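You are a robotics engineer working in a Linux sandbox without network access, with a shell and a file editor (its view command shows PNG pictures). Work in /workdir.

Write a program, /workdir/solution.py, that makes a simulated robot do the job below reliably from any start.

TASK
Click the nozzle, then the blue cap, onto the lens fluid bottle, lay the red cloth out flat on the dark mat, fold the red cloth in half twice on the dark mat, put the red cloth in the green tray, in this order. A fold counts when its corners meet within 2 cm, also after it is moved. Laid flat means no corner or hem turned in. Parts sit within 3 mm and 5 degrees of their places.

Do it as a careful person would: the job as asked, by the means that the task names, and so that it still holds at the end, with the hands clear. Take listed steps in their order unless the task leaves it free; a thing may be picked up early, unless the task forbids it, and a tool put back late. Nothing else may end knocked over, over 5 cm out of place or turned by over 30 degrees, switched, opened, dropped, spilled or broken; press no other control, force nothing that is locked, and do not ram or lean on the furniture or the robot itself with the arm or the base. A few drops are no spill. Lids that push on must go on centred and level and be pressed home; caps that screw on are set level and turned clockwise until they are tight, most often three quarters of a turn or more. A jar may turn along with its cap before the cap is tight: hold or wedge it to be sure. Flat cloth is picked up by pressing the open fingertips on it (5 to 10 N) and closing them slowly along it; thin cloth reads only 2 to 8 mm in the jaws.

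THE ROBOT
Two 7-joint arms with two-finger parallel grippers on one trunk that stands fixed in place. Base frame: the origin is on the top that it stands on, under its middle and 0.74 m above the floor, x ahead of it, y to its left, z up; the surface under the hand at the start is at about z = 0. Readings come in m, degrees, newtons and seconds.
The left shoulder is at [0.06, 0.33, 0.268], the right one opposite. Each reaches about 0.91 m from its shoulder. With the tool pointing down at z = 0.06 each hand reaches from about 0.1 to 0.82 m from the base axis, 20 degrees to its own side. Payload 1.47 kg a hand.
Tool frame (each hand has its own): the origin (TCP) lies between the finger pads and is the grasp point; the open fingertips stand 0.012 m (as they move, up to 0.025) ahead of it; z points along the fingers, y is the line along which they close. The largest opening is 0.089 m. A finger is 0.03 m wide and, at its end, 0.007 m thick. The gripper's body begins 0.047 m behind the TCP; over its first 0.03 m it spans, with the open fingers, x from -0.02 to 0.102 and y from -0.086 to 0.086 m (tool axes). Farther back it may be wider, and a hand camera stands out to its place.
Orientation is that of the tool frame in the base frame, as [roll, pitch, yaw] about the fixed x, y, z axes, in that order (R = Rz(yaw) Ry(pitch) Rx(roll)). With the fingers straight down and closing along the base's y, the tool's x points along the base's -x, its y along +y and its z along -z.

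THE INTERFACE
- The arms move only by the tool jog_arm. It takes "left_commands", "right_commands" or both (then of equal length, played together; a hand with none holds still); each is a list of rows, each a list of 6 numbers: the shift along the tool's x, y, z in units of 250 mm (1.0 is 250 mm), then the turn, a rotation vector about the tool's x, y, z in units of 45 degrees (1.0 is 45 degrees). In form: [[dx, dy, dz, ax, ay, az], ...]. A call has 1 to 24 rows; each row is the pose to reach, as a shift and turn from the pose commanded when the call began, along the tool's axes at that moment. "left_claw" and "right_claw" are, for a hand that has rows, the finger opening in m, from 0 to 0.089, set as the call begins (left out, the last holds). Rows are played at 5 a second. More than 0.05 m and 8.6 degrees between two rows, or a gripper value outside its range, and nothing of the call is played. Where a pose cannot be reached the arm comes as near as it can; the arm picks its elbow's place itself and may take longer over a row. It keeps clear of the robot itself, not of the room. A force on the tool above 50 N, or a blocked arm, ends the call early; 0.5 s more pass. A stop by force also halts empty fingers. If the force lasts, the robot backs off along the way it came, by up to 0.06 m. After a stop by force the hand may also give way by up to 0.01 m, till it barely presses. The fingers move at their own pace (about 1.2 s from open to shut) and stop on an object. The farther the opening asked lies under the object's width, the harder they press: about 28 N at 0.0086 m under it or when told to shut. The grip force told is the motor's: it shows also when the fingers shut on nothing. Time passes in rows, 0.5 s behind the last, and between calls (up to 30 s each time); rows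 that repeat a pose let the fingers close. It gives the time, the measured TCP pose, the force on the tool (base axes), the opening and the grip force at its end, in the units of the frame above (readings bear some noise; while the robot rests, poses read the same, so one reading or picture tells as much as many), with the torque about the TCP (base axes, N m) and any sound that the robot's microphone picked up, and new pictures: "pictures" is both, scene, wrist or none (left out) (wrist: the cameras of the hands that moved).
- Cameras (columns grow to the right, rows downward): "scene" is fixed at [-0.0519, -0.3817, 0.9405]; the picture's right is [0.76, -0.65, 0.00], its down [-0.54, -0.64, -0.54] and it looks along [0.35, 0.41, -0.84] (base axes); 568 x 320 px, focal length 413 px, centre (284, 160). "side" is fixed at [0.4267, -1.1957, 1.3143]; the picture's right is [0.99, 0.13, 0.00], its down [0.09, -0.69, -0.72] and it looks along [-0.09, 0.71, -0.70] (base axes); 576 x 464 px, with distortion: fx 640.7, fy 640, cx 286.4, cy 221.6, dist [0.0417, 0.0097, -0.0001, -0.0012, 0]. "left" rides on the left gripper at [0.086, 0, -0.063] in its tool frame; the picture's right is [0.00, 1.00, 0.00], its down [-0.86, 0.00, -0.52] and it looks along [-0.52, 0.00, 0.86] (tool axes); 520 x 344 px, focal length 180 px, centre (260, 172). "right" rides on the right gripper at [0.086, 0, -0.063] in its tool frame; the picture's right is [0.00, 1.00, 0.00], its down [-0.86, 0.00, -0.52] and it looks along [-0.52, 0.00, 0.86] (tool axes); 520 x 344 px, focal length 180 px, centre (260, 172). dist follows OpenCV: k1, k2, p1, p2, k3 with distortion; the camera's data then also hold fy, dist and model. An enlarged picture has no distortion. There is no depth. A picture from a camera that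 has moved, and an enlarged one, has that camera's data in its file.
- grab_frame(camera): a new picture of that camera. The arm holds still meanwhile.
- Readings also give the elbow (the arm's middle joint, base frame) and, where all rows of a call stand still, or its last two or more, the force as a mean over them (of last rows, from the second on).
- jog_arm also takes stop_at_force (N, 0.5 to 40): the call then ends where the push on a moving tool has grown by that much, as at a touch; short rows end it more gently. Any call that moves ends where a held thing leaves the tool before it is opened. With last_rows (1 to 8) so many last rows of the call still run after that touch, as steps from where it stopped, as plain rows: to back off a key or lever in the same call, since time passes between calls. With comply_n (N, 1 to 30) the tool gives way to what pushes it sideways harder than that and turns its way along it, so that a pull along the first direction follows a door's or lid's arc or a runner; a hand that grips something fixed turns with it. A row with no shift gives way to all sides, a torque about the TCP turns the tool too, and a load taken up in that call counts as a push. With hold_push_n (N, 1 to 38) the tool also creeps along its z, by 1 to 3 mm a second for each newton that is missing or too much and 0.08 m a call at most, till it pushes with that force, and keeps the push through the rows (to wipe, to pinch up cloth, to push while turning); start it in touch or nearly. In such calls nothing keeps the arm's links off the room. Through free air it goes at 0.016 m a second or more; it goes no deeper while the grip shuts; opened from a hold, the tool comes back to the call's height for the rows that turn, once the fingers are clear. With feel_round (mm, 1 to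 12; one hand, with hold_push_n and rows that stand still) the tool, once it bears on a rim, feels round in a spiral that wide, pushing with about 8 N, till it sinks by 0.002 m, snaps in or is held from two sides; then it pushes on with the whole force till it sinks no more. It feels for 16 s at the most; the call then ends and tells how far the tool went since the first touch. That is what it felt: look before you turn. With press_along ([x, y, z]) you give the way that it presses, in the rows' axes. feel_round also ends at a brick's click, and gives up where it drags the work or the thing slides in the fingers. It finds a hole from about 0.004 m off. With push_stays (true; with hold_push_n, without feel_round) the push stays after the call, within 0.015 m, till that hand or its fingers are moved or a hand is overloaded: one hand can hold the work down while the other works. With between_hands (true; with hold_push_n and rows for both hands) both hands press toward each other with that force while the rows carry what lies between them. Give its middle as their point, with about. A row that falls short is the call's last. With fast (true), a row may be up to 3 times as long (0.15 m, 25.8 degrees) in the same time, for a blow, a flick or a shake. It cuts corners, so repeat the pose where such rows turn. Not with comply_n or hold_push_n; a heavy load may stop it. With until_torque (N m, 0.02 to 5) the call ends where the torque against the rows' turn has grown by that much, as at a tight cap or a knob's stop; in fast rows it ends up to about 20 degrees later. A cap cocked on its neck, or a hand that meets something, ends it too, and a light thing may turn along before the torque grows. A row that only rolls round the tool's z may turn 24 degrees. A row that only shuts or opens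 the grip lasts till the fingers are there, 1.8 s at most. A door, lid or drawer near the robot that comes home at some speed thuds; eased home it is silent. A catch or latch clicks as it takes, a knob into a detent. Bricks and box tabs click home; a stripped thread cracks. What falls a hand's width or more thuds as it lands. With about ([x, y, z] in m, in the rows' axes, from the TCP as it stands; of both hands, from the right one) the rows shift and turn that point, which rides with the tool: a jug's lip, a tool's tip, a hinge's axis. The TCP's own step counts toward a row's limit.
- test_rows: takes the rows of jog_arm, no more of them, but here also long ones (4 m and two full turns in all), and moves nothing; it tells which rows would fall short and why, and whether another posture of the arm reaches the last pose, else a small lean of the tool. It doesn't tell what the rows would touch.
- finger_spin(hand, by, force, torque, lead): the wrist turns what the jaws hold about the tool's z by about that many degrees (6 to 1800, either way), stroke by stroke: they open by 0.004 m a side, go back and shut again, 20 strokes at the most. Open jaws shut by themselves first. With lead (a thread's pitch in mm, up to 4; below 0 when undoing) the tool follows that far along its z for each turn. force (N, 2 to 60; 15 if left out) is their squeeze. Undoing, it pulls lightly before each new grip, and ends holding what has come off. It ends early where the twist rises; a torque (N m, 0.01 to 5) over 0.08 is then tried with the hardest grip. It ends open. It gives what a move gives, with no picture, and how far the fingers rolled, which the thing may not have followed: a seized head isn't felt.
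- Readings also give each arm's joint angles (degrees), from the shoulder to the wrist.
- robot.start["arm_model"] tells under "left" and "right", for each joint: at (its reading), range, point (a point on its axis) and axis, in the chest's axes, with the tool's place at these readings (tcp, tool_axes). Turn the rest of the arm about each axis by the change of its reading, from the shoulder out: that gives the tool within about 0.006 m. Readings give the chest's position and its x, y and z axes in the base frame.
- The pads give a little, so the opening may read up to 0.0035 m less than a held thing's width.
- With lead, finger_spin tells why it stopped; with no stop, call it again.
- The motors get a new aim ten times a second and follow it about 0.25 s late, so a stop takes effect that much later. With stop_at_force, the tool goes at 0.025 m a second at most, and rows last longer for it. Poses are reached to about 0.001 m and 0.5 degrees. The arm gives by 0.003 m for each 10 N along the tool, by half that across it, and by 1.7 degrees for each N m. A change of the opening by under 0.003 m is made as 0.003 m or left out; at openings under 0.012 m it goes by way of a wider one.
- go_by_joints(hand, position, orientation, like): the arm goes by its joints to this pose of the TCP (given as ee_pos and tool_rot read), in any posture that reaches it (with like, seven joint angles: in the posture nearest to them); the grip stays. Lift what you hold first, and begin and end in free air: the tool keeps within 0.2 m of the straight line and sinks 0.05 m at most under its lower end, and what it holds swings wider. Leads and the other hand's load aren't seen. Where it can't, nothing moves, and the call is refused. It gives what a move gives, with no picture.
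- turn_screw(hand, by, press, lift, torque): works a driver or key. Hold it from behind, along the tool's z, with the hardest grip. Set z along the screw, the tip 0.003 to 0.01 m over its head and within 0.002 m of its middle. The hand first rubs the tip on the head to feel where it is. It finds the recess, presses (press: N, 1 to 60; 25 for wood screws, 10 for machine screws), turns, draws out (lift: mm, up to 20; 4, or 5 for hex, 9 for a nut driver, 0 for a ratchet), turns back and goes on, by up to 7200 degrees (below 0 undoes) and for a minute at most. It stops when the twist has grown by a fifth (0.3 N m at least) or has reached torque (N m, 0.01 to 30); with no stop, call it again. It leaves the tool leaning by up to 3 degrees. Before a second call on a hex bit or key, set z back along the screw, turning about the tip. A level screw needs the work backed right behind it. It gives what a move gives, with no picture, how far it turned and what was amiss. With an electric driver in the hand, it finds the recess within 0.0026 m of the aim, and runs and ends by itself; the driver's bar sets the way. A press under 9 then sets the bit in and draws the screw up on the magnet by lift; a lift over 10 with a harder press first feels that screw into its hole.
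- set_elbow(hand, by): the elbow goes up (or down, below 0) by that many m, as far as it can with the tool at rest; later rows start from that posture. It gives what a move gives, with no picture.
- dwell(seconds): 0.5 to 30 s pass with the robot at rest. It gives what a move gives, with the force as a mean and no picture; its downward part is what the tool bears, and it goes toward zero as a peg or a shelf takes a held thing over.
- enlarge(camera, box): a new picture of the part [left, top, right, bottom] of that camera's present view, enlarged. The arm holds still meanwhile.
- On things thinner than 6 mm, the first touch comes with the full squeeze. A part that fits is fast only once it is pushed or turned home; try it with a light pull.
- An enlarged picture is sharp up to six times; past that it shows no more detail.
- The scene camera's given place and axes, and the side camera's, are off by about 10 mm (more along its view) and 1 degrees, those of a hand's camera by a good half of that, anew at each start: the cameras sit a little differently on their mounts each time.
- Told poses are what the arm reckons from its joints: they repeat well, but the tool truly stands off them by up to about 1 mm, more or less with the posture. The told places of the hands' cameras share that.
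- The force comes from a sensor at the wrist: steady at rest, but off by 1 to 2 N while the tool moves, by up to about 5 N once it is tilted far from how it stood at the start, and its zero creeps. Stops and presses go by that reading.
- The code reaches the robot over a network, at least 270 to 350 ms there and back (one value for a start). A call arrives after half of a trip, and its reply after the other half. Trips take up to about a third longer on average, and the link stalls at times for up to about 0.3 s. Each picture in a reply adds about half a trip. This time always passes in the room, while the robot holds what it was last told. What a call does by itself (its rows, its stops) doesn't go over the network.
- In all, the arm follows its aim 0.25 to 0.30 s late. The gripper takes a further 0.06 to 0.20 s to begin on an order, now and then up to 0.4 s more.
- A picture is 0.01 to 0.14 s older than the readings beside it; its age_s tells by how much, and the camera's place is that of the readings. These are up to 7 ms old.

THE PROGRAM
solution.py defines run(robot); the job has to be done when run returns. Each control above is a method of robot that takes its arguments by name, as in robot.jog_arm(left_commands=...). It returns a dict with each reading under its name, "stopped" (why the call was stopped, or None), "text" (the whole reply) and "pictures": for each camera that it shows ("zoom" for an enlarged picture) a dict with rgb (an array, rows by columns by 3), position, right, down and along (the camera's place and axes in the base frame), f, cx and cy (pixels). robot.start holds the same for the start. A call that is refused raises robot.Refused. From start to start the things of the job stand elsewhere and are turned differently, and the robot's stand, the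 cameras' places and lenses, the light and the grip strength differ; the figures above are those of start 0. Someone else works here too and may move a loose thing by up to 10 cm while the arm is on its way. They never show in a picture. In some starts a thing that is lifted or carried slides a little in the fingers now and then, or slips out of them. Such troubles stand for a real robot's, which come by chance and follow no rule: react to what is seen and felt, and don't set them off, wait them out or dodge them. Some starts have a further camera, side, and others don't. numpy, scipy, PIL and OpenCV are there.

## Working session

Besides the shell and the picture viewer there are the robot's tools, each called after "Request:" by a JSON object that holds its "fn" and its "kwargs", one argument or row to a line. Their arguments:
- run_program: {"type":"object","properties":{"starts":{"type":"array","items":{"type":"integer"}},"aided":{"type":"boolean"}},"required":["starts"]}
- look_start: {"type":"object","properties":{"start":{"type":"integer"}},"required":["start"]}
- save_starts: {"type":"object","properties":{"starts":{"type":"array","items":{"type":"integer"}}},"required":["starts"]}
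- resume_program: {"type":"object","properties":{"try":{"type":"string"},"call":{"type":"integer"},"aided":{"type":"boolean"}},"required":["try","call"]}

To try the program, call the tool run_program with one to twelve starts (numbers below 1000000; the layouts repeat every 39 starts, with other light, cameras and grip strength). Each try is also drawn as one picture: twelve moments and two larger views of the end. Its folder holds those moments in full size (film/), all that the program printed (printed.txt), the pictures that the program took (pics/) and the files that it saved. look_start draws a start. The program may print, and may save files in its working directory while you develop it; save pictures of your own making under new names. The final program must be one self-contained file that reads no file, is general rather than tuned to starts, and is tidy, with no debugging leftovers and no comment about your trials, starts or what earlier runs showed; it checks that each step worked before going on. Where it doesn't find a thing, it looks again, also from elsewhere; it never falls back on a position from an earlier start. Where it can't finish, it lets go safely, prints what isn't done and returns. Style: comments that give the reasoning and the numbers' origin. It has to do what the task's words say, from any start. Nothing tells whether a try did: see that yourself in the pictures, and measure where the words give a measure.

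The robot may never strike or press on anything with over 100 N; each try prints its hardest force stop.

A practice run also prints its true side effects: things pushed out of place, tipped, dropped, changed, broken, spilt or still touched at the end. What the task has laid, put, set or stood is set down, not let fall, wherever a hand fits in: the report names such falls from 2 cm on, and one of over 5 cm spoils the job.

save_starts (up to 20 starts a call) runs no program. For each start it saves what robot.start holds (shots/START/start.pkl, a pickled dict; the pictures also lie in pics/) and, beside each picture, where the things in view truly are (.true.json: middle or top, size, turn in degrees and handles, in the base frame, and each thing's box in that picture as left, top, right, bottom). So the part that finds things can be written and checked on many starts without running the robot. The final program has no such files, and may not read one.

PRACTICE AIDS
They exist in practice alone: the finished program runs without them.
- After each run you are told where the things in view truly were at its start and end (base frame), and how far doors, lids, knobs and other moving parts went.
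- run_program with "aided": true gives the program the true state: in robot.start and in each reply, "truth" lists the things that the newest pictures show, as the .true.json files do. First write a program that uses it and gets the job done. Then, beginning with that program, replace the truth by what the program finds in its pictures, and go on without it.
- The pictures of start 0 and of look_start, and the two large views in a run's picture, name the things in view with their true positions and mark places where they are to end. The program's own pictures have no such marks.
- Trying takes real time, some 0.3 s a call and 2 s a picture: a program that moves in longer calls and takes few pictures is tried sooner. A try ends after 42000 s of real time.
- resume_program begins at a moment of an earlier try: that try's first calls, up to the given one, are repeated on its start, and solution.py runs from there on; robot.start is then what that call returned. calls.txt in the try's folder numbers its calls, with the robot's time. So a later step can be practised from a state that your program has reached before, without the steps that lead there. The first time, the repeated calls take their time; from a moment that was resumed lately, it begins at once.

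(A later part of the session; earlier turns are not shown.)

```bash
cd /workdir && cat dev/flatten.py
```

```text
def grips_at(shape, tip, toward):
    """Places to pinch a tip, each with the azimuth of the ridge that the jaws will raise; the best first."""
    arms = sorted(tip.arms, key=lambda arm: -arm @ toward)
    if 72 < tip.angle < 108 and (tip.chance > 0.3 or shape.layered):
        # A square corner is taken just inside one hem, best with the ridge along the line that will be
        # pulled taut; a tab stays under the outer finger, which later draws the ridge out again.
        # So near the hems the jaws would take all layers of a folded cloth; farther in they take the top one.
        inset = 0.016 * shape.layered
        grips = [(tip.xy + along * (0.013 + inset) + across * (0.031 + inset), azimuth(-along))
                 for along, across in (arms, arms[::-1])]
        grips = [grip for grip in grips if shape.depth(grip[0]) > 0.007]
        if grips:
            return grips
    # Otherwise go in toward the bulk of the cloth nearby: a crease made close to a corner stays as a dog-ear.
    cloth = shape.plan.place(np.argwhere(shape.mask)[::5, ::-1])
    inward = unit(cloth[np.linalg.norm(cloth - tip.xy, axis=1) < 0.06].mean(axis=0) - tip.xy)
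    if tip.angle > 140:
        return [(tip.xy + inward * (0.031 + 0.016 * shape.layered), azimuth(inward) + 90 + turn) for turn in (0, 30, -30)]
    return [(tip.xy + inward * (0.045 + 0.016 * shape.layered), azimuth(-inward) + turn) for turn in (0, 35, -35)]


def pair_worth(shape, a, b):
    """How well two tips promise to open the cloth. Best are the two ends of one hem."""
    length, worth = dist(a.xy, b.xy), 0.0
    for tip, other in ((a, b), (b, a)):
        aside = np.degrees(np.arccos(np.clip(max(arm @ unit(other.xy - tip.xy) for arm in tip.arms), -1, 1)))
        worth += tip.chance * np.interp(aside, (12, 35), (2.0, 1.0))
    # Tips farther apart than a hem is long would fold the cloth to a triangle.
    return worth + np.interp(length, (0.15, 0.27, 0.305, 0.33), (0.0, 1.0, 1.0, -0.5 if shape.area < 0.4 * SIDE ** 2 else -2.5))


def hem_pairs(shape, corner):
    """(worth, corner, point) for points part of the way along a corner's two hems.

    Hung from such a pair, the cloth lets the corner's other hem fall straight, which brings out the next corner.
    """
    for way, length in itertools.product((1, -1), (0.17, 0.2, 0.145)):
        along = shape.follow(corner, way)
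        beyond = along[np.linalg.norm(shape.line[along] - corner.xy, axis=1) > length]
        if len(beyond):
            point = Tip(shape, beyond[0])
            point.angle, point.chance = 180, 0.0
            point.k = "h"  #DEV
            # Of a heap, hardly any other tip is what it seems.
            yield 2 * corner.chance + 8 * min(shape.straight_run(corner, way), 0.15) - 3 * abs(length - 0.17) \
                + (0.7 if shape.area < 0.4 * SIDE ** 2 else -0.4), corner, point


class Flattener(ClothWork):
    """Lays the cloth out flat on the mat."""

    ROUNDS = 60

    def __init__(self, bench):
        super().__init__(bench)
        self.random = np.random.default_rng(0)
        self.last_held, self.missed, self.areas, self.chanciness = [], [], [], 0.0
        self.swept, self.pulls, self.slides, self.turned = [], 0, [], False
        # The flat cloth is to lie as far right as tray and bottle allow, for the right arm's reach.
        mat = self.room.mat
        for y in np.arange(max(mat.middle[1] - 0.06, 0.10), mat.middle[1] + 0.08, 0.01):
            sheet = Rectangle((0.41, y), 0, (SIDE + 0.08, SIDE))
            hem = np.linspace(*sheet.corners()[2:], 9)
            if self.room.tray.outside(hem).min() > 0.04 and sheet.outside(self.room.things["bottle"]) > 0.07:
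                break
        self.place = sheet.middle

    def lay_flat(self, loose):
        """Spread the cloth by its best corners until it lies open, then sweep out what is left.

        After a fold that failed, `loose` tells where the cloth's own corners lie.
        """
        self.swept, self.pulls, self.slides, self.turned = [], 0, [], False
        self.last_held, self.missed, self.areas, self.chanciness = [], [], [], 0.0
        for count in range(self.ROUNDS):
            shape = self.view(tag="flat")
            try:
                if count == 0 and loose and shape.area < 0.6 * SIDE ** 2:
                    self.unfold(shape, loose)
                elif not self.improve(shape, 0.0001 * max(count - 15, 0)):
                    return shape
            except Setback as setback:
                print("Trying again:", setback)
        raise Failed("the cloth would not lie flat")

    def unfold(self, shape, loose):
        """Lift a strip by the top layer at its two loose corners, or a packet at its one."""
        shape.layered = True
        for tip in shape.tips:
            tip.chance = np.exp(-min(dist(tip.xy, xy) for xy in loose) / 0.06)
        if len(loose) == 2:
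            self.hang_anew(shape, False, False)
        else:
            self.fetch(shape)

    def improve(self, shape, slack):
        """Do the one thing that the cloth needs most. False if it lies flat already.

        Creases add up with handling and shorten the cloth, so its measures may fall short by some slack.
        """
        on_mat = self.room.mat.outside(shape.line).max() < 0 < self.room.tray.outside(shape.line).min() - 0.005
        # Turned over, the cloth has the strip that was held lying on its top, and is that much shorter.
        area, side = (0.66, 0.18) if self.turned else (0.8, 0.22)
        lies_open = shape.area > area * SIDE ** 2 and shape.sides.min() > side and shape.missing.max() < 0.05
        if lies_open and not on_mat and self.slide(shape, self.place - shape.middle):
            return True
        if on_mat and lies_open:
            faults = self.faults(shape)
            LOG("FAULTS", [(round(1000 * f[0]), f[1], f[2]) for f in faults if f[0] > 0.008])  #DEV
            if self.sweep_worst(shape, faults):
                return True
            # Creases shorten a lane a little, but a turned hem costs 5 % of the area and a turned corner 10 mm.
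            if max(faults)[0] < 0.015 and shape.missing.max() < 0.012:
                self.pulls += 1
                if self.pulls <= 3 and self.square_up(shape):
                    return True
                if shape.diagonals.min() > DIAGONAL - 0.01 - slack and shape.area > (SIDE - 0.0007 - slack) ** 2 \
                        and shape.hems.min() > SIDE - 0.01 - slack and shape.missing.max() < 0.0095 + slack / 2:
                    return False
        # What sweeping leaves is folded under. A large flap falls open when the cloth hangs; a
        # small one has set, and has to come to the top.
        area = shape.area / SIDE ** 2
        stuck = any(area < before + 0.03 for before in self.areas[-1:])
        self.areas.append(area)
        if area < 0.6 and len(self.areas) > 2 and max(self.areas[-2:]) < max(self.areas[:-2]) + 0.03:
            # Twice in vain: the hands keep taking several layers at once. Hung from one layer, the others drop.
            shape.layered, self.areas = True, []
            self.fetch(shape)
        else:
            has_set = on_mat and lies_open and len(self.swept) > 0 and (stuck or shape.missing.max() < 0.025)
            self.hang_anew(shape, stuck, has_set and not self.turned)
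        return True

    def hang_anew(self, shape, stuck, turn_over):
        """Spread the cloth by two tips, or if no two can be had, fetch it by one."""
        plans = self.plan_spread(shape, stuck, turn_over, self.last_held)
        self.swept, self.pulls, self.slides, self.turned = [], 0, [], turn_over
        self.last_held = []
        for poses, path, way in itertools.islice(plans, 3):
            if self.feasible(poses, path):
                return self.spread(poses, path, way)
        self.fetch(shape)

    def slide(self, shape, by):
        """Drag the open cloth along the mat, pressing on its leading corner. False if that can't be done."""
        if len(self.slides) >= 2 or any(by @ before < 0 for before in self.slides):
            return False
        corner = max(shape.corners, key=lambda corner: corner @ by)
        xy, options = corner + unit(shape.middle - corner) * 0.045, []
        for hand, turn in itertools.product(HANDS, range(0, 360, 45)):
            poses = [by_fingertips(hand, place, arm_azimuth(hand, xy) + turn) for place in (xy, xy + by)]
            room = min(self.grip_room({hand: pose}) for pose in poses)
            room = min(room, self.room.margin({**self.bench.parking, **above({hand: poses[0]})}))
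            options.append((min(room, 0.015) - strain({hand: poses[0]}), room, hand, *poses))
        _, room, hand, first, last = max(options, key=lambda option: option[0])
        LOG("SLIDE room %.3f" % room, hand, xy, by)  #DEV
        if room < 0:
            return False
        self.slides.append(by)
        mark(self, [xy, xy + by], "slide")  #DEV
        self.hover({hand: first})
        self.set_on({hand: first}, 0.012)
        self.bench.stay([hand], 2, hold_push_n=4)
        self.bench.shift([hand], by, speed=0.05, rest=1, hold_push_n=4)
        self.withdraw([hand])
        self.room.things["cloth"] = shape.middle + by
        self.swept = [(xy + by, way, shortfall) for xy, way, shortfall in self.swept]
        return True

    def feasible(self, poses, path):
        """Bring the hands over their grips, and ask the robot whether it could go on from there."""
        try:
            self.hover(poses)
        except Setback:
            return False
        return self.bench.can_go({hand: [poses[hand]] + steps for hand, steps in by_hand(path).items()})

    def fetch(self, shape):
        """Lift the cloth by one tip, so that it unfolds by its weight, and draw it out on the mat."""
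        options = []
        for tip in shape.tips:
            worth = tip.chance + 0.2 * self.random.random()
            for xy, ridge in grips_at(shape, tip, tip.arms[0])[:2]:
                for hand in HANDS:
                    for yaw in (ridge, ridge + 180):
                        pose = astride(hand, xy, yaw)
                        # In the end the cloth trails behind the hand as it lay, with the same face up.
                        last = pose.yaw + wrap(azimuth(-self.DRAW[hand]) - azimuth(tip.inward))
                        twist = abs(last - arm_azimuth(hand, self.place))
                        if self.grip_room({hand: pose}) > 0:
                            cost = np.linalg.norm(pose.lean) / 30 + max(twist - 100, 0) / 200 + arm_radius(hand, xy)
                            options.append((worth - cost - 30 * strain({hand: pose}), hand, pose, last))
        if not options:
            raise Failed("the cloth shows no tip to take it by")
        _, hand, pose, last = max(options, key=lambda option: option[0])
        mark(self, [pose.xy], "fetch " + hand[0]); LOG("FETCH", hand)  #DEV
        self.hover({hand: pose})
        if self.pinch({hand: pose}):
            self.draw_out(hand, last)
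        else:
            self.withdraw([hand])

    DRAW = {"left": heading(80), "right": heading(-80)}     # each hand draws toward its own side

    def draw_out(self, hand, yaw):
        """Carry the cloth, hanging from one hand, to the other side of the mat and draw it back across."""
        bench, way = self.bench, self.DRAW[hand]
        held = bench.aim[hand].but(lean=(0, 0))
        yaw = np.clip(yaw, *(arm_azimuth(hand, self.place) + np.array([-125, 125])))
        middle = self.room.mat.middle
        ends = [Pose(self.place + way * 0.15 + (-0.05, 0.03 + aside), 0.03, yaw) for aside in np.arange(0, 0.08, 0.01)]
        end = max(ends, key=lambda end: min(self.room.margin({hand: within_reach(hand, end.but(xy=end.xy + way * 0.02))}), 0.008)).xy
        start = end - way * 0.335
        start[1] = np.clip(start[1], middle[1] - 0.13, bench.parking["left"].xy[1] - 0.22)
        # Hanging by a corner the cloth is 0.41 m long; from 0.54 m it clears the bottle.
        high = [held.but(z=0.25), held.but(z=0.54), Pose((held.xy + start) / 2, 0.54, (held.yaw + yaw) / 2),
                Pose(start, 0.48, yaw)]
        self.carry([{hand: pose} for pose in high], rest=5)
        low = [Pose(start + way * 0.01, 0.40, yaw)] + [Pose(end + way * run, z, yaw) for run, z in ((-0.025, 0.07), (0.005, 0.045), (0, 0.03))]
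        self.carry([{hand: pose} for pose in low], speed=0.15)
        self.unpinch([hand], way)
        self.room.things["cloth"] = self.place

    def plan_spread(self, shape, stuck, turn_over, last_held):
        """Grips on pairs of tips that the two hands can take, with the way to carry them; the most promising first."""
        offers = [(pair_worth(shape, a, b), a, b) for a, b in itertools.combinations(shape.tips, 2)]
        offers += [pair for tip in shape.tips if tip.chance > 0.4 and not turn_over for pair in hem_pairs(shape, tip)]
        pairs = []
        for worth, a, b in offers:
            # The same two tips again would only bring the same result.
            again = sum(min(dist(xy, a.xy), dist(xy, b.xy)) < 0.07 for xy in last_held) == 2
            missed = sum(min(dist(xy, a.xy), dist(xy, b.xy)) < 0.05 for xy in self.missed)
            # Tips on the robot's side would have the cloth drawn toward it, where the arms are cramped.
            cramped = shape.area > 0.5 * SIDE ** 2 and unit(shape.middle - (a.xy + b.xy) / 2)[0] > 0.4 and not turn_over
            if dist(a.xy, b.xy) > 0.12 and worth > 0:
                doubts = 2.0 * (again and stuck) + missed + 0.7 * cramped
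                pairs.append((worth + self.chanciness * self.random.random() - doubts, a, b))
        self.chanciness = min(self.chanciness + 0.1, 0.5)
        for _, a, b in sorted(pairs, key=lambda pair: -pair[0])[:12]:
            ways = [*self.ways_to_hang(shape, a, b, turn_over), *self.ways_to_hang(shape, b, a, turn_over)]
            if ways:
                LOG("PAIR", a.k, b.k, round(dist(a.xy, b.xy), 2), "worth %.2f" % _, "over", turn_over)  #DEV
                yield max(ways, key=lambda option: option[0])[1:]

    def stances(self, shape, hand, tip, toward):
        """(cost, pose) for the ways in which a hand can stand on a tip."""
        for rank, (xy, ridge) in enumerate(grips_at(shape, tip, toward)):
            for flip, lean in itertools.product((0, 180), (0, 12)):
                # Hands that stand close have to lean away from each other.
                pose = astride(hand, xy, ridge + flip, heading(ridge) * lean * np.sign(heading(ridge) @ toward))
                if self.grip_room({hand: pose}) > 0.002:
                    yield rank / 200 + flip / 90000 + np.linalg.norm(pose.lean) / 1500, pose

    def ways_to_hang(self, shape, left, right, turn_over):
        """Workable ways (score, grips, path, direction of the lay) for these tips in these hands."""
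        line = unit(left.xy - right.xy)
        if abs(wrap(90 - azimuth(line))) > 115:
            return
        stances = itertools.product(self.stances(shape, "left", left, -line), self.stances(shape, "right", right, line))
        grips = ((a + b, dict(zip(HANDS, poses))) for (a, b), poses in
                 sorted((tuple(zip(*pair)) for pair in stances), key=lambda pair: sum(pair[0])))
        for cost, poses in itertools.islice((grip for grip in grips if self.grip_room(grip[1]) > 0.002), 6):
            # Drawn on the way that it already trails, the cloth keeps the same face up.
            middle, turn = midpoint(poses), wrap(90 - bearing(poses))
            way = 1 if ((middle - shape.middle) @ heading(-turn) > -0.02) != turn_over else -1
            if turn_over and way < 0:
                continue
            hang = np.array([0.225 if way > 0 else self.room.mat.middle[0] + 0.18, self.place[1]])
            # Off the mat the cloth goes up first, to pass over the bottle.
            shares = np.linspace(0, 1, 7) ** (1 if self.room.mat.outside(shape.middle) < 0 else 2.2)
            path = [carried(upright(poses), middle + (hang - middle) * t, z, turn * t)
                    for t, z in zip(shares, (0.14, 0.25, 0.36, 0.38, 0.38, 0.38, 0.38))]
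            # Near the end of its range a wrist stops turning along, and the cloth twists instead.
            twist = 0.0
            for step, share in zip(path, shares):
                for hand, limits in (("left", (-150, 140)), ("right", (-105, 190))):
                    free, middle_yaw = step[hand].yaw, arm_azimuth(hand, step[hand].xy)
                    yaw = free + (np.clip(free, *limits) - free) * min(1, 3 * share)
                    step[hand].yaw = np.clip(yaw, middle_yaw - 163, middle_yaw + 163)
                    twist = max(twist, abs(step[hand].yaw - free))
            steps = [poses] + [eased(step) for step in path]
            halfway = [{hand: a[hand].toward(b[hand], 0.5) for hand in HANDS} for a, b in zip(steps, steps[1:])]
            room = min(self.path_room(path), *(self.room.margin(step) + 0.005 for step in halfway))
            if room > 0.002:
                room = min(room, 0.01) + min(self.path_room(self.lay_path(path[-1], way, self.place[1])[-1:]), 0) / 2
                yield room + way / 300 - (abs(turn) + 10 * twist) / 30000 - cost, poses, path, way

    @staticmethod
    def lay_path(poses, way, y):
        """Steps that draw the hanging cloth down; the last is where the hands end after letting go.

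        It hangs 0.25 m long, and drawing it 0.035 m farther than that pulls it straight. The hands
        land moving a little backward, so that the tab beyond the jaws is not tucked under.
        """
        return [carried(upright(poses), np.array([midpoint(poses)[0] + way * run, y]), z)
                for run, z in ((0.01, 0.29), (0.225, 0.08), (0.285, 0.045), (0.282, 0.03), (0.305, 0.03))]

    def pull_taut(self):
        """Part the hands until the cloth between them pulls with 2 N, then ease off."""
        bench = self.bench
        poses = dict(bench.aim)
        middle, z = midpoint(poses), poses["left"].z
        # Grips on opposite corners are 0.35 m apart; a pull along that line would skew the weave.
        bench.move(carried(poses, middle, z, wider=0.34 - width(poses)), speed=0.025, stop_at_force=2)
        return carried(poses, middle, z, wider=width(bench.aim) - 0.005 - width(poses))

    def spread(self, poses, path, way):
        """Hang the cloth from two tips, pull them apart and draw it down flat across the mat."""
        bench = self.bench
        mark(self, [p.xy for p in poses.values()], "way %d" % way); LOG("WAY", way)  #DEV
        held = self.pinch(poses)
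        self.missed = [] if len(held) == 2 else self.missed + [poses[hand].xy for hand in HANDS if hand not in held]
        if len(held) < 2:
            return self.unpinch(HANDS)
        self.carry(path)
        taut = self.pull_taut()
        held = self.holding(HANDS)
        LOG("TAUT %.3f" % width(taut), held)  #DEV
        if len(held) < 2:
            for hand in HANDS:
                if hand not in held:
                    bench.park(hand)
            for hand in held:
                self.draw_out(hand, bench.aim[hand].yaw)
            return
        bench.move(taut, rest=5)
        lays = [self.lay_path(taut, way, self.place[1] + aside) for aside in np.arange(0, 0.09, 0.01)]
        lay = max(lays, key=lambda lay: min(self.path_room(lay[1:]), 0.008))
        # The arms cut corners, so they rest before they turn back.
        self.carry(lay[:3], speed=0.15, rest=1)
        self.carry(lay[3:4], speed=0.06)
        self.last_held = [pose.xy for pose in lay[-1].values()]
        self.unpinch(HANDS, (way, 0))
        self.room.things["cloth"] = midpoint(lay[-1]) - (way * 0.13, 0)

    def faults(self, shape):
        """(shortfall, side, share) for the lanes along both hems and the middle, toward each side."""
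        return [(SIDE - np.ptp(shape.span(*shape.lane(side, share))), side, share)
                for side in range(4) for share in (0.02, 0.5, 0.98)]

    def sweep_worst(self, shape, faults):
        """Sweep along the lane that falls shortest, unless that has proved of no use. True if anything was done."""
        options, swept = [], self.swept
        for shortfall, side, share in faults:
            start, end = shape.lane(side, share)
            # The fault lies at the end where the outline falls back, or else where the shading is uneven.
            cut = dist(start, end) - shape.span(start, end)[1]
            start, end = shape.lane(side, np.clip(share, 0.06, 0.94))
            way = unit(end - start)
            rough = shape.roughness(end - way * 0.08, end - way * 0.006)
            in_vain = [was for xy, along, was in swept if was < shortfall + 0.004
                       and dist(xy, end) < 0.06 and (along @ way > 0.7 or shortfall > 0.014)]
            if shortfall > 0.008 and not in_vain and sum(was < shortfall + 0.004 for _, _, was in swept[-2:]) < 2:
                # Turning over leaves the strip that was held lying back on the far side.
                options.append((shortfall + 2 * cut + rough / 50 + 0.02 * self.turned * way[0], shortfall, start, end))
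        if not options or len(swept) >= 8:
            return False
        options.sort(key=lambda option: -option[0])
        for rank, (_, shortfall, start, end) in enumerate(options):
            way, length = unit(end - start), dist(start, end)
            # The finger starts behind the free edge of anything that is folded back, as far as the
            # 0.125 m between the hands allow, and runs out past the hem.
            pin = np.clip(length - 0.2, 0.022, 0.045)
            begin = max(length - shortfall - 0.035, pin + 0.125)
            if self.sweep(*(start + way * run for run in (pin, begin, min(SIDE + 0.012, length + 0.07))), shape.middle):
                swept.append((end, way, shortfall))
                return True
            # Where the hands have no room for the worst fault, the cloth is moved.
            if rank == 0 and shortfall > 0.012 and self.slide(shape, 0.04 * unit(self.place + (0, 0.03) - end)):
                return True
        return False

    def sweep(self, pin, start, end, middle):
        """Hold the cloth down with one hand and slide the other's fingertips over it. False if they can't."""
        bench, way, options = self.bench, unit(end - start), []
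        inward = left_of(way) * np.sign(left_of(way) @ (middle - pin))
        for hand, (inset, back) in itertools.product(HANDS, ((0.0, 0), (0.0, 14), (0.03, 14))):
            # The hand that holds may lean back toward its shoulder, out of the other arm's way.
            held = heading(arm_azimuth(OTHER[hand], pin)) * back
            for lean, side, turn in np.ndindex(3, 2, 4):
                poses = {hand: by_fingertips(hand, start, azimuth(way) + 90 + 180 * side, way * 12 * lean),
                         OTHER[hand]: by_fingertips(OTHER[hand], pin + inward * inset, azimuth(way) + 90 * turn, held)}
                last = within_reach(hand, poses[hand].but(xy=poses[hand].xy + end - start))
                room = min(self.grip_room(poses), self.grip_room({**poses, hand: last}))
                options.append((min(room, 0.015) - strain(poses) - inset / 3 - (room < 0), room, hand, poses, last))
        _, room, hand, poses, last = max(options, key=lambda option: option[0])
        LOG("SWEEP room %.3f" % room, hand, start, end)  #DEV
        if room < 0:
            return False
        mark(self, [start, end], "sweep")  #DEV
        self.hover(poses)
        self.set_on(poses, 0.012)
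        bench.stay([OTHER[hand]], 3, hold_push_n=8)
        bench.stay([hand], 2, hold_push_n=3)
        bench.move({hand: last.but(z=bench.aim[hand].z)}, speed=0.04, rest=1, hold_push_n=3)
        self.withdraw(HANDS)
        return True

    def square_up(self, shape):
        """Pull the shorter diagonal out: a woven cloth keeps a skew, which would part the folded corners."""
        diagonals = shape.diagonals
        LOG("SKEW", diagonals)  #DEV
        if np.ptp(diagonals) < 0.007 and diagonals.min() > DIAGONAL - 0.008:
            return False
        ends = shape.corners[int(np.argmin(diagonals))::2]
        for a, b in (ends, ends[::-1]):
            way = unit(b - a)
            if self.sweep(a + way * 0.04, b - way * 0.04, b + way * (np.ptp(diagonals) / 2 + 0.006 - 0.04), shape.middle):
                return True
        return False
```

```bash
cd /workdir && cat dev/fold.py dev/main.py
```

```text
class Folder(ClothWork):
    """Folds the flat cloth twice and takes it to the tray.

    Each fold pinches the middle line at both ends and lifts it: the halves then hang face to face,
    corner on corner, and are drawn down onto the mat together.
    """

    def __init__(self, bench):
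        super().__init__(bench)
        self.loose = []     # where the cloth's own corners lie while it is folded

    def fold_path(self, poses, ridge, end, thickness, tilt):
        """Two-hand poses that lift a pinched ridge, turn it to an azimuth and lay it down at `end`.

        Where the layers bend out of the jaws, the upper ones take the shorter way and so stick out
        behind. The fingers are therefore tipped back at the end, which lessens that bend.
        """
        way, turn, middle = heading(ridge - 90), wrap(ridge - bearing(poses)), midpoint(poses)
        hang = [carried(poses, middle + (end - way * 0.235 - middle) * t, 0.20, turn * t) for t in np.linspace(0, 1, 4)]
        # The fingertips' distance before the ridge's last place, their height and their share of the tilt.
        lay = ((0.235, 0.165, 0), (0.225, 0.135, 0), (0.16, 0.115, 0), (0.065, thickness + 0.03, 1), (0.022, thickness + 0.003, 1))
        lay = lay_variant(thickness)  #DEV
        lay = [{hand: tipped(pose, -way * tilt * share, height) for hand, pose in carried(poses, end - way * before, 0, turn).items()}
               for before, height, share in lay]
        # Going on a little with the jaws ajar, the rear finger brushes the ridge down.
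        return hang, lay, {hand: pose.but(xy=pose.xy + way * 0.033, z=pose.z + 0.004) for hand, pose in lay[-1].items()}

    def lay_fold(self, poses, ridge, end, thickness, tilt):
        bench, way = self.bench, heading(ridge - 90)
        hang, lay, brush = self.fold_path(poses, ridge, end, thickness, tilt)
        hang = trial_lays(self, poses, ridge, end, thickness, tilt, hang)  #DEV
        self.carry(hang + lay[:1], speed=0.1, turn=25, rest=3)
        offsets(self, "hung", way)  #DEV
        self.carry(lay[1:], speed=0.12, turn=30, rest=1)
        offsets(self, "laid", way)  #DEV
        bench.stay(HANDS, 2, claw=0.022)
        bench.move(by_hand([brush, carried(brush, midpoint(brush), 0.09)]), speed=0.08)
        bench.move(above(carried(hang[-1], midpoint(brush) - way * 0.04, CLEAR)))
        offsets(self, "released", way)  #DEV
        self.room.things["cloth"] = end - way * SIDE / 4
        return way

    def strip_places(self):
        """Ridge azimuths and places for the first fold that keep the strip on the mat and free, best first."""
        mat, places = self.room.mat, []
        # The strip is left aslant, so that for the second fold the hands stand side by side.
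        for ridge in (105, 115, 125, 133):
            for middle in mat.middle + np.mgrid[-0.04:0.09:0.02, -0.09:0.08:0.02].reshape(2, -1).T:
                strip = Rectangle(middle, ridge, (SIDE, SIDE / 2))
                rim = np.linspace(strip.corners(), np.roll(strip.corners(), 1, axis=0), 6)
                if mat.outside(rim).max() < -0.015 and self.room.tray.outside(rim).min() > 0.025 \
                        and strip.outside(self.room.things["bottle"]) > 0.06:
                    places.append((dist(middle, (0.41, 0.14)) + abs(ridge - 125) / 300, ridge, middle))
        return [(ridge, middle + heading(ridge - 90) * SIDE / 4) for _, ridge, middle in sorted(places, key=lambda p: p[0])]

    def plan_strip(self, shape, tilt):
        """Grips, ridge azimuth and place for the first fold, or None."""
        grips = []
        for side in range(4):
            start, end = shape.lane(side, 0.5)
            across = unit(end - start)
            first, last = shape.span(start, end)
            ends = [start + across * run for run in (last - 0.015, first + 0.015)]
            for flips in ((0, 180), (180, 180), (0, 0), (180, 0)):
                poses = {hand: astride(hand, xy, azimuth(across) + flip) for hand, xy, flip in zip(HANDS, ends, flips)}
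                if abs(wrap(azimuth(across) - 115)) < 70 and self.grip_room(poses) > 0.002:
                    grips.append(poses)
        for ridge, end in self.strip_places():
            for poses in sorted(grips, key=lambda poses: abs(wrap(bearing(poses) - ridge))):
                hang, lay, brush = self.fold_path(poses, ridge, end, 0.006, tilt)
                if all(self.path_room([step]) > 0.001 for step in (brush, lay[0], lay[2], hang[0])):
                    return poses, ridge, end
        return None

    def fold_once(self, shape):
        """Fold the flat cloth to a strip; returns the direction of its closed edge, or None."""
        for tilt in (35, 20, 0):
            plan = self.plan_strip(shape, tilt)
            if plan is not None:
                break
        else:
            return None
        poses, ridge, end = plan
        LOG("FOLD1", ridge, end, round(bearing(poses)), "tilt", tilt); sort_corners(self, shape, poses)  #DEV
        mark(self, [p.xy for p in poses.values()], "fold1")  #DEV
        self.hover(poses)
        self.set_on(poses, RIDGE)
        self.raise_ridge(poses, 7, 3)
        self.shut(HANDS)
        if not self.ridges():
            return None
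        self.carry([carried(poses, midpoint(poses), 0.10)], speed=0.1, rest=1)
        offsets(self, "tent", heading(bearing(poses) - 90))  #DEV
        return self.lay_fold(carried(poses, midpoint(poses), 0.10, wider=0.003), ridge, end, 0.006, tilt)

    def raise_ridge(self, poses, push, steps):
        """Hands that stand on the cloth press and close on it. One that gets nothing tries again, more firmly."""
        bench = self.bench
        for more in (0, 5, 10):
            if more:
                bench.shift(poses, up=0.015)
                self.set_on(poses, RIDGE + 0.002)
            bench.stay(poses, 3, hold_push_n=push + more)
            self.draw_in(poses, push + more, steps)
            bench.stay(poses, claw=0.0)
            LOG("RAISE", more, [(h, bench.opening(h)) for h in poses])  #DEV
            poses = {hand: pose for hand, pose in poses.items() if hand not in self.holding(poses)}
            if not poses:
                break

    def ridges(self, least=0.0008):
        """Whether both hands hold a ridge, the right one at least so thick. If not, they let go.

        From 6 mm on, a piece of cloth is wedged flat across the jaws.
        """
        if 0.0008 <= self.bench.opening("left") < 0.006 and least <= self.bench.opening("right") < 0.006:
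            return True
        self.unpinch(HANDS, over=0.006, opening=0.045)
        return False

    def plan_packet(self, poses, tilt):
        """Ridge azimuth and place for the second fold, so that the packet faces a free way to the tray."""
        mat, tray, options = self.room.mat, self.room.tray, []
        for ridge in range(-10, 50, 5):
            way = heading(ridge - 90)
            for middle in mat.middle + np.mgrid[-0.10:0.14:0.03, -0.15:0.12:0.03].reshape(2, -1).T:
                packet = Rectangle(middle, ridge, (SIDE / 2, SIDE / 2))
                end, course = middle + way * SIDE / 4, azimuth(tray.middle - middle)
                route = np.linspace(middle - way * 0.12, tray.middle, 12)
                if mat.outside(packet.corners()).max() > -0.015 or tray.outside(end) < 0.09 or mat.outside(route[0]) > 0:
                    continue
                near = np.linalg.norm(route - self.room.things["bottle"], axis=1).min()
                cost = abs(wrap(course - azimuth(way))) + 0.5 * abs(wrap(course - tray.yaw, 90)) \
                    + 40 * dist(middle, tray.middle) + 2000 * max(0, 0.14 - near) + 1.3 * max(0, 25 - ridge)
                options.append((cost, ridge, end))
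        for cost, ridge, end in sorted(options, key=lambda option: option[0]):
            hang, lay, brush = self.fold_path(poses, ridge, end, 0.012, tilt)
            if all(self.path_room([step]) > 0.002 for step in [brush] + lay[::-1] + hang):
                LOG("PACKET cost %.0f" % cost, ridge, end, "turn %.0f" % wrap(azimuth(tray.middle - end) - ridge + 90), "tilt", tilt)  #DEV
                return ridge, end, 0.012, tilt
        return None

    def strip_line(self, shape, closed, share=0.5):
        """The middles of the strip's open and closed edge."""
        start, end = shape.lane(self.closed_side(shape, closed), share)
        return [start + unit(end - start) * run for run in shape.span(start, end)]

    def strip_grips(self, shape, closed):
        """(room, grips) across the strip's middle: the left hand at its closed edge, the right at its open one."""
        hem, edge = self.strip_line(shape, closed)
        across, options = unit(edge - hem), []
        for lean, flip in np.ndindex(6, 2):
            # The hands stand only 0.14 m apart, so the left one leans away.
            poses = {"left": astride("left", edge - across * 0.015, azimuth(across), -across * (2 + 4 * lean)),
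                     "right": astride("right", hem + across * 0.013, azimuth(across) + 180 * flip)}
            room = self.grip_room(poses)
            options.append((min(room, 0.008) - lean / 1000 + flip / 2000, room, poses))
        return max(options, key=lambda option: option[0])[1:]

    def fold_again(self, shape, closed, least):
        """Fold the strip to a packet; returns the direction of the new closed edge, or None if the grip was poor."""
        room, poses = self.strip_grips(shape, closed)
        plan = next(filter(None, (self.plan_packet(poses, tilt) for tilt in (40, 25, 15, 0))), None)
        LOG("FOLD2", "room %.3f" % room, "lean", [p.lean.round() for p in poses.values()], "ridge %.0f" % bearing(poses)); sort_corners(self, shape, poses)  #DEV
        if room < -0.003 or plan is None:
            raise Setback("the hands have no room at the strip")
        mark(self, [p.xy for p in poses.values()], "fold2")  #DEV
        self.hover(poses)
        self.set_on(poses, RIDGE)
        self.raise_ridge(poses, 7, 3)
        self.shut(HANDS)
        if not self.ridges(least):
            return None
        self.carry([carried(poses, midpoint(poses), 0.085)], speed=0.08, rest=1)
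        offsets(self, "tent", heading(bearing(poses) - 90))  #DEV
        return self.lay_fold(poses, *plan)

    def view_strip(self, closed):
        shape = self.view(tag="strip")
        self.loose = list(np.roll(shape.corners, -self.closed_side(shape, closed), axis=0)[2:])
        return shape

    def view_packet(self, front):
        shape = self.view(tag="packet")
        # The hems that the right hand held lie on the packet's right side, as it faces forward.
        self.loose = [min(shape.corners, key=lambda corner: corner @ (front + left_of(front)))]
        return shape

    def fold_twice(self, shape):
        """Fold the flat cloth to a packet; returns its shape and the direction of its closed edge."""
        self.loose = []
        closed = self.fold_once(shape)
        if closed is None:
            raise Setback("the first fold could not be picked up")
        for count in range(12):
            shape = self.view_strip(closed)
            result(self, shape, "strip" if count == 0 else "again")  #DEV
            if count == 0 and shape.is_strip(): probe_data(self, shape, (-25, 22, 34, 80))  #DEV
            if not shape.is_strip(0.004 if count else 0.0):
                raise Setback("the first fold is askew")
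            # Often the jaws squeeze the inner layer out of the ridge at the open edge. Both layers
            # read 3.4 mm or more; with less the ridge is let down again and pinched anew.
            front = self.fold_again(shape, closed, 0.0034 if count < 9 else 0.0024)
            if front is not None:
                return self.view_packet(front), front
        raise Setback("the jaws would not take both layers of the strip")

    @staticmethod
    def closed_side(shape, front):
        return max(range(4), key=lambda side: unit(np.diff(shape.lane(side, 0.5), axis=0)[0]) @ front)

    def tray_path(self, grip, front, length, tilt):
        """Poses that draw a packet, held at its front and so long behind the grip, low over the tray's rim."""
        tray, way = self.room.tray, unit(self.room.tray.middle - grip.xy)
        turn, path = wrap(azimuth(way) - azimuth(front)), []
        for xy in np.linspace(grip.xy, tray.middle + way * (length / 2 - 0.018), 16)[1:]:
            # Lower than 0.08 m the packet snags on the rim and takes the light tray along.
            run, coming = dist(xy, grip.xy), (xy - tray.middle) @ way < 0
            z = min(0.05 + run * 0.6, np.interp(tray.outside(xy), (-0.1, -0.04), (0.05, 0.10)) if coming else 0.05)
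            pose = Pose(xy, z, grip.yaw + turn * (1 - np.exp(-run / 0.1)))
            path.append(self.room.off_wall("right", tipped(pose, -way * tilt * min(run / 0.15, 1), z - FINGERTIP)))
        return path[:-1] + [path[-1].but(z=path[-1].z - 0.005)], way

    def to_tray(self, shape, front, depth=0.02):
        """Take the packet by the middle of its closed edge and draw it into the tray; returns that way, or None."""
        bench, hand = self.bench, "right"
        back, edge = shape.lane(self.closed_side(shape, front), 0.5)
        front = unit(edge - back)
        first, last = shape.span(back, edge)
        opening, options = 0.03, []
        for turn, tilt in itertools.product((90, -90), (35, 20, 0)):
            # One finger stands off the cloth and scoops the edge up against the other, which stays where it is.
            pose = astride(hand, back + front * (last - depth + opening / 2), azimuth(front) + turn, -front * 10)
            shut = pose.but(xy=pose.xy - front * (opening - 0.0055) / 2)
            path, way = self.tray_path(shut, front, (shut.xy - back) @ front - first, tilt)
            room = min(self.room.margin({hand: step}) for step in [pose] + path)
            options.append((min(room, 0.003) + room / 100 + tilt / 20000, room, pose, shut, path, way, tilt))
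        _, room, pose, shut, path, way, tilt = max(options, key=lambda option: option[0])
        mark(self, [pose.xy], "carry"); LOG("CARRY room %.3f" % room, "tilt", tilt, "lean", path[-1].lean)  #DEV
        if room < -0.005:
            return None
        offsets(self, "c0", front)  #DEV
        self.hover({hand: pose})
        self.set_on({hand: pose}, opening, 0.018)
        bench.stay([hand], 2, hold_push_n=4)
        for share in (0.5, 1.0):
            bench.move({hand: pose.toward(shut, share).but(z=bench.aim[hand].z)},
                       rest=1, hold_push_n=4, claw=opening - share * (opening - 0.0055))
        if not self.shut([hand]):
            self.unpinch([hand])
            return None
        offsets(self, "c1", front)  #DEV
        self.carry([{hand: step} for step in path], speed=0.06, rest=1)
        offsets(self, "c2", way)  #DEV
        bench.stay([hand], 2, claw=0.022)
        clear = path[-1].but(xy=path[-1].xy + way * 0.02, z=path[-1].z + 0.002)
        bench.move({hand: [self.room.off_wall(hand, step) for step in (clear, clear.but(z=CLEAR, lean=(0, 0)))]}, speed=0.1)
        offsets(self, "c3", way)  #DEV
        self.room.things["cloth"] = path[-1].xy - way * 0.06
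        return way

    def stow(self, shape, front):
        """Put the packet in the tray; returns its shape there."""
        self.bench.find_tray()
        for depth in (0.02, 0.026, 0.032):
            way = self.to_tray(shape, front, depth)
            shape = self.view_packet(front if way is None else way)
            if way is not None:
                result(self, shape, "tray")  #DEV
                return shape
        raise Setback("the packet could not be picked up")


def cloth_into_tray(bench, done):
    """Lay the cloth flat, fold it and stow it. A fold that comes out askew is opened and made anew."""
    flattener, folder = Flattener(bench), Folder(bench)
    for _ in range(10):
        del done[2:]
        shape = flattener.lay_flat(folder.loose)
        done.append(STEPS[2])
        result(folder, shape, "flat")  #DEV
        try:
            shape, front = folder.fold_twice(shape)
            result(folder, shape, "packet")  #DEV
            if shape.box[1] < 0.175: probe_data(folder, shape, (-25, 14, 22, 30, 40, 80))  #DEV
            if not shape.is_packet():
                raise Setback("the second fold is askew")
            done.append(STEPS[3])
            shape = folder.stow(shape, front)
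            if not shape.is_packet() or bench.room.tray.outside(shape.line).max() > 0.005:
                raise Setback("the packet has slipped on its way to the tray")
            if again(bench): raise Setback("again")  #DEV
            return done.append(STEPS[4])
        except Setback as setback:
            print("Trying again:", setback)
    raise Failed("the cloth's corners would not meet")


def clear_hands(bench):
    """Set down whatever a hand still holds, and take both hands up and aside."""
    for hand in HANDS:
        try:
            if 0.0006 < bench.opening(hand) < 0.03:
                bench.touch(hand, bench.aim[hand])
                bench.stay([hand], 2, claw=0.045)
            bench.rise([hand], max(CLEAR, bench.aim[hand].z))
        except bench.robot.Refused as refusal:
            print(f"The {hand} hand can't rise: {refusal}")
    for hand in HANDS:
        bench.park(hand)


STEPS = ("click the nozzle onto the bottle", "click the blue cap on", "lay the cloth out flat",
         "fold the cloth twice", "put the cloth in the tray")


def run(robot):
    robot = Spy(robot)  #DEV
    bench, done = Bench(robot), []
    try:
        bench.survey()
        assembler = Assembler(bench)
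        for part, step in zip((NOZZLE, CAP), STEPS):
            if skip_assembly(bench): done.append(step); continue  #DEV
            assembler.fit(part)
            check(assembler, "DONE")  #DEV
            done.append(step)
        # The search for the cloth begins on the right hand's side of the table.
        bench.room.things["cloth"] = bench.room.mat.middle + (-0.1, -0.45)
        cloth_into_tray(bench, done)
    except (Failed, robot.Refused) as problem:
        print(f"Stopped: {problem}. Not done: {'; '.join(STEPS[len(done):])}.")
    except Exception: LOG("EXC", traceback.format_exc()); print("BUG")  #DEV
    clear_hands(bench)
    finish(bench)  #DEV
```

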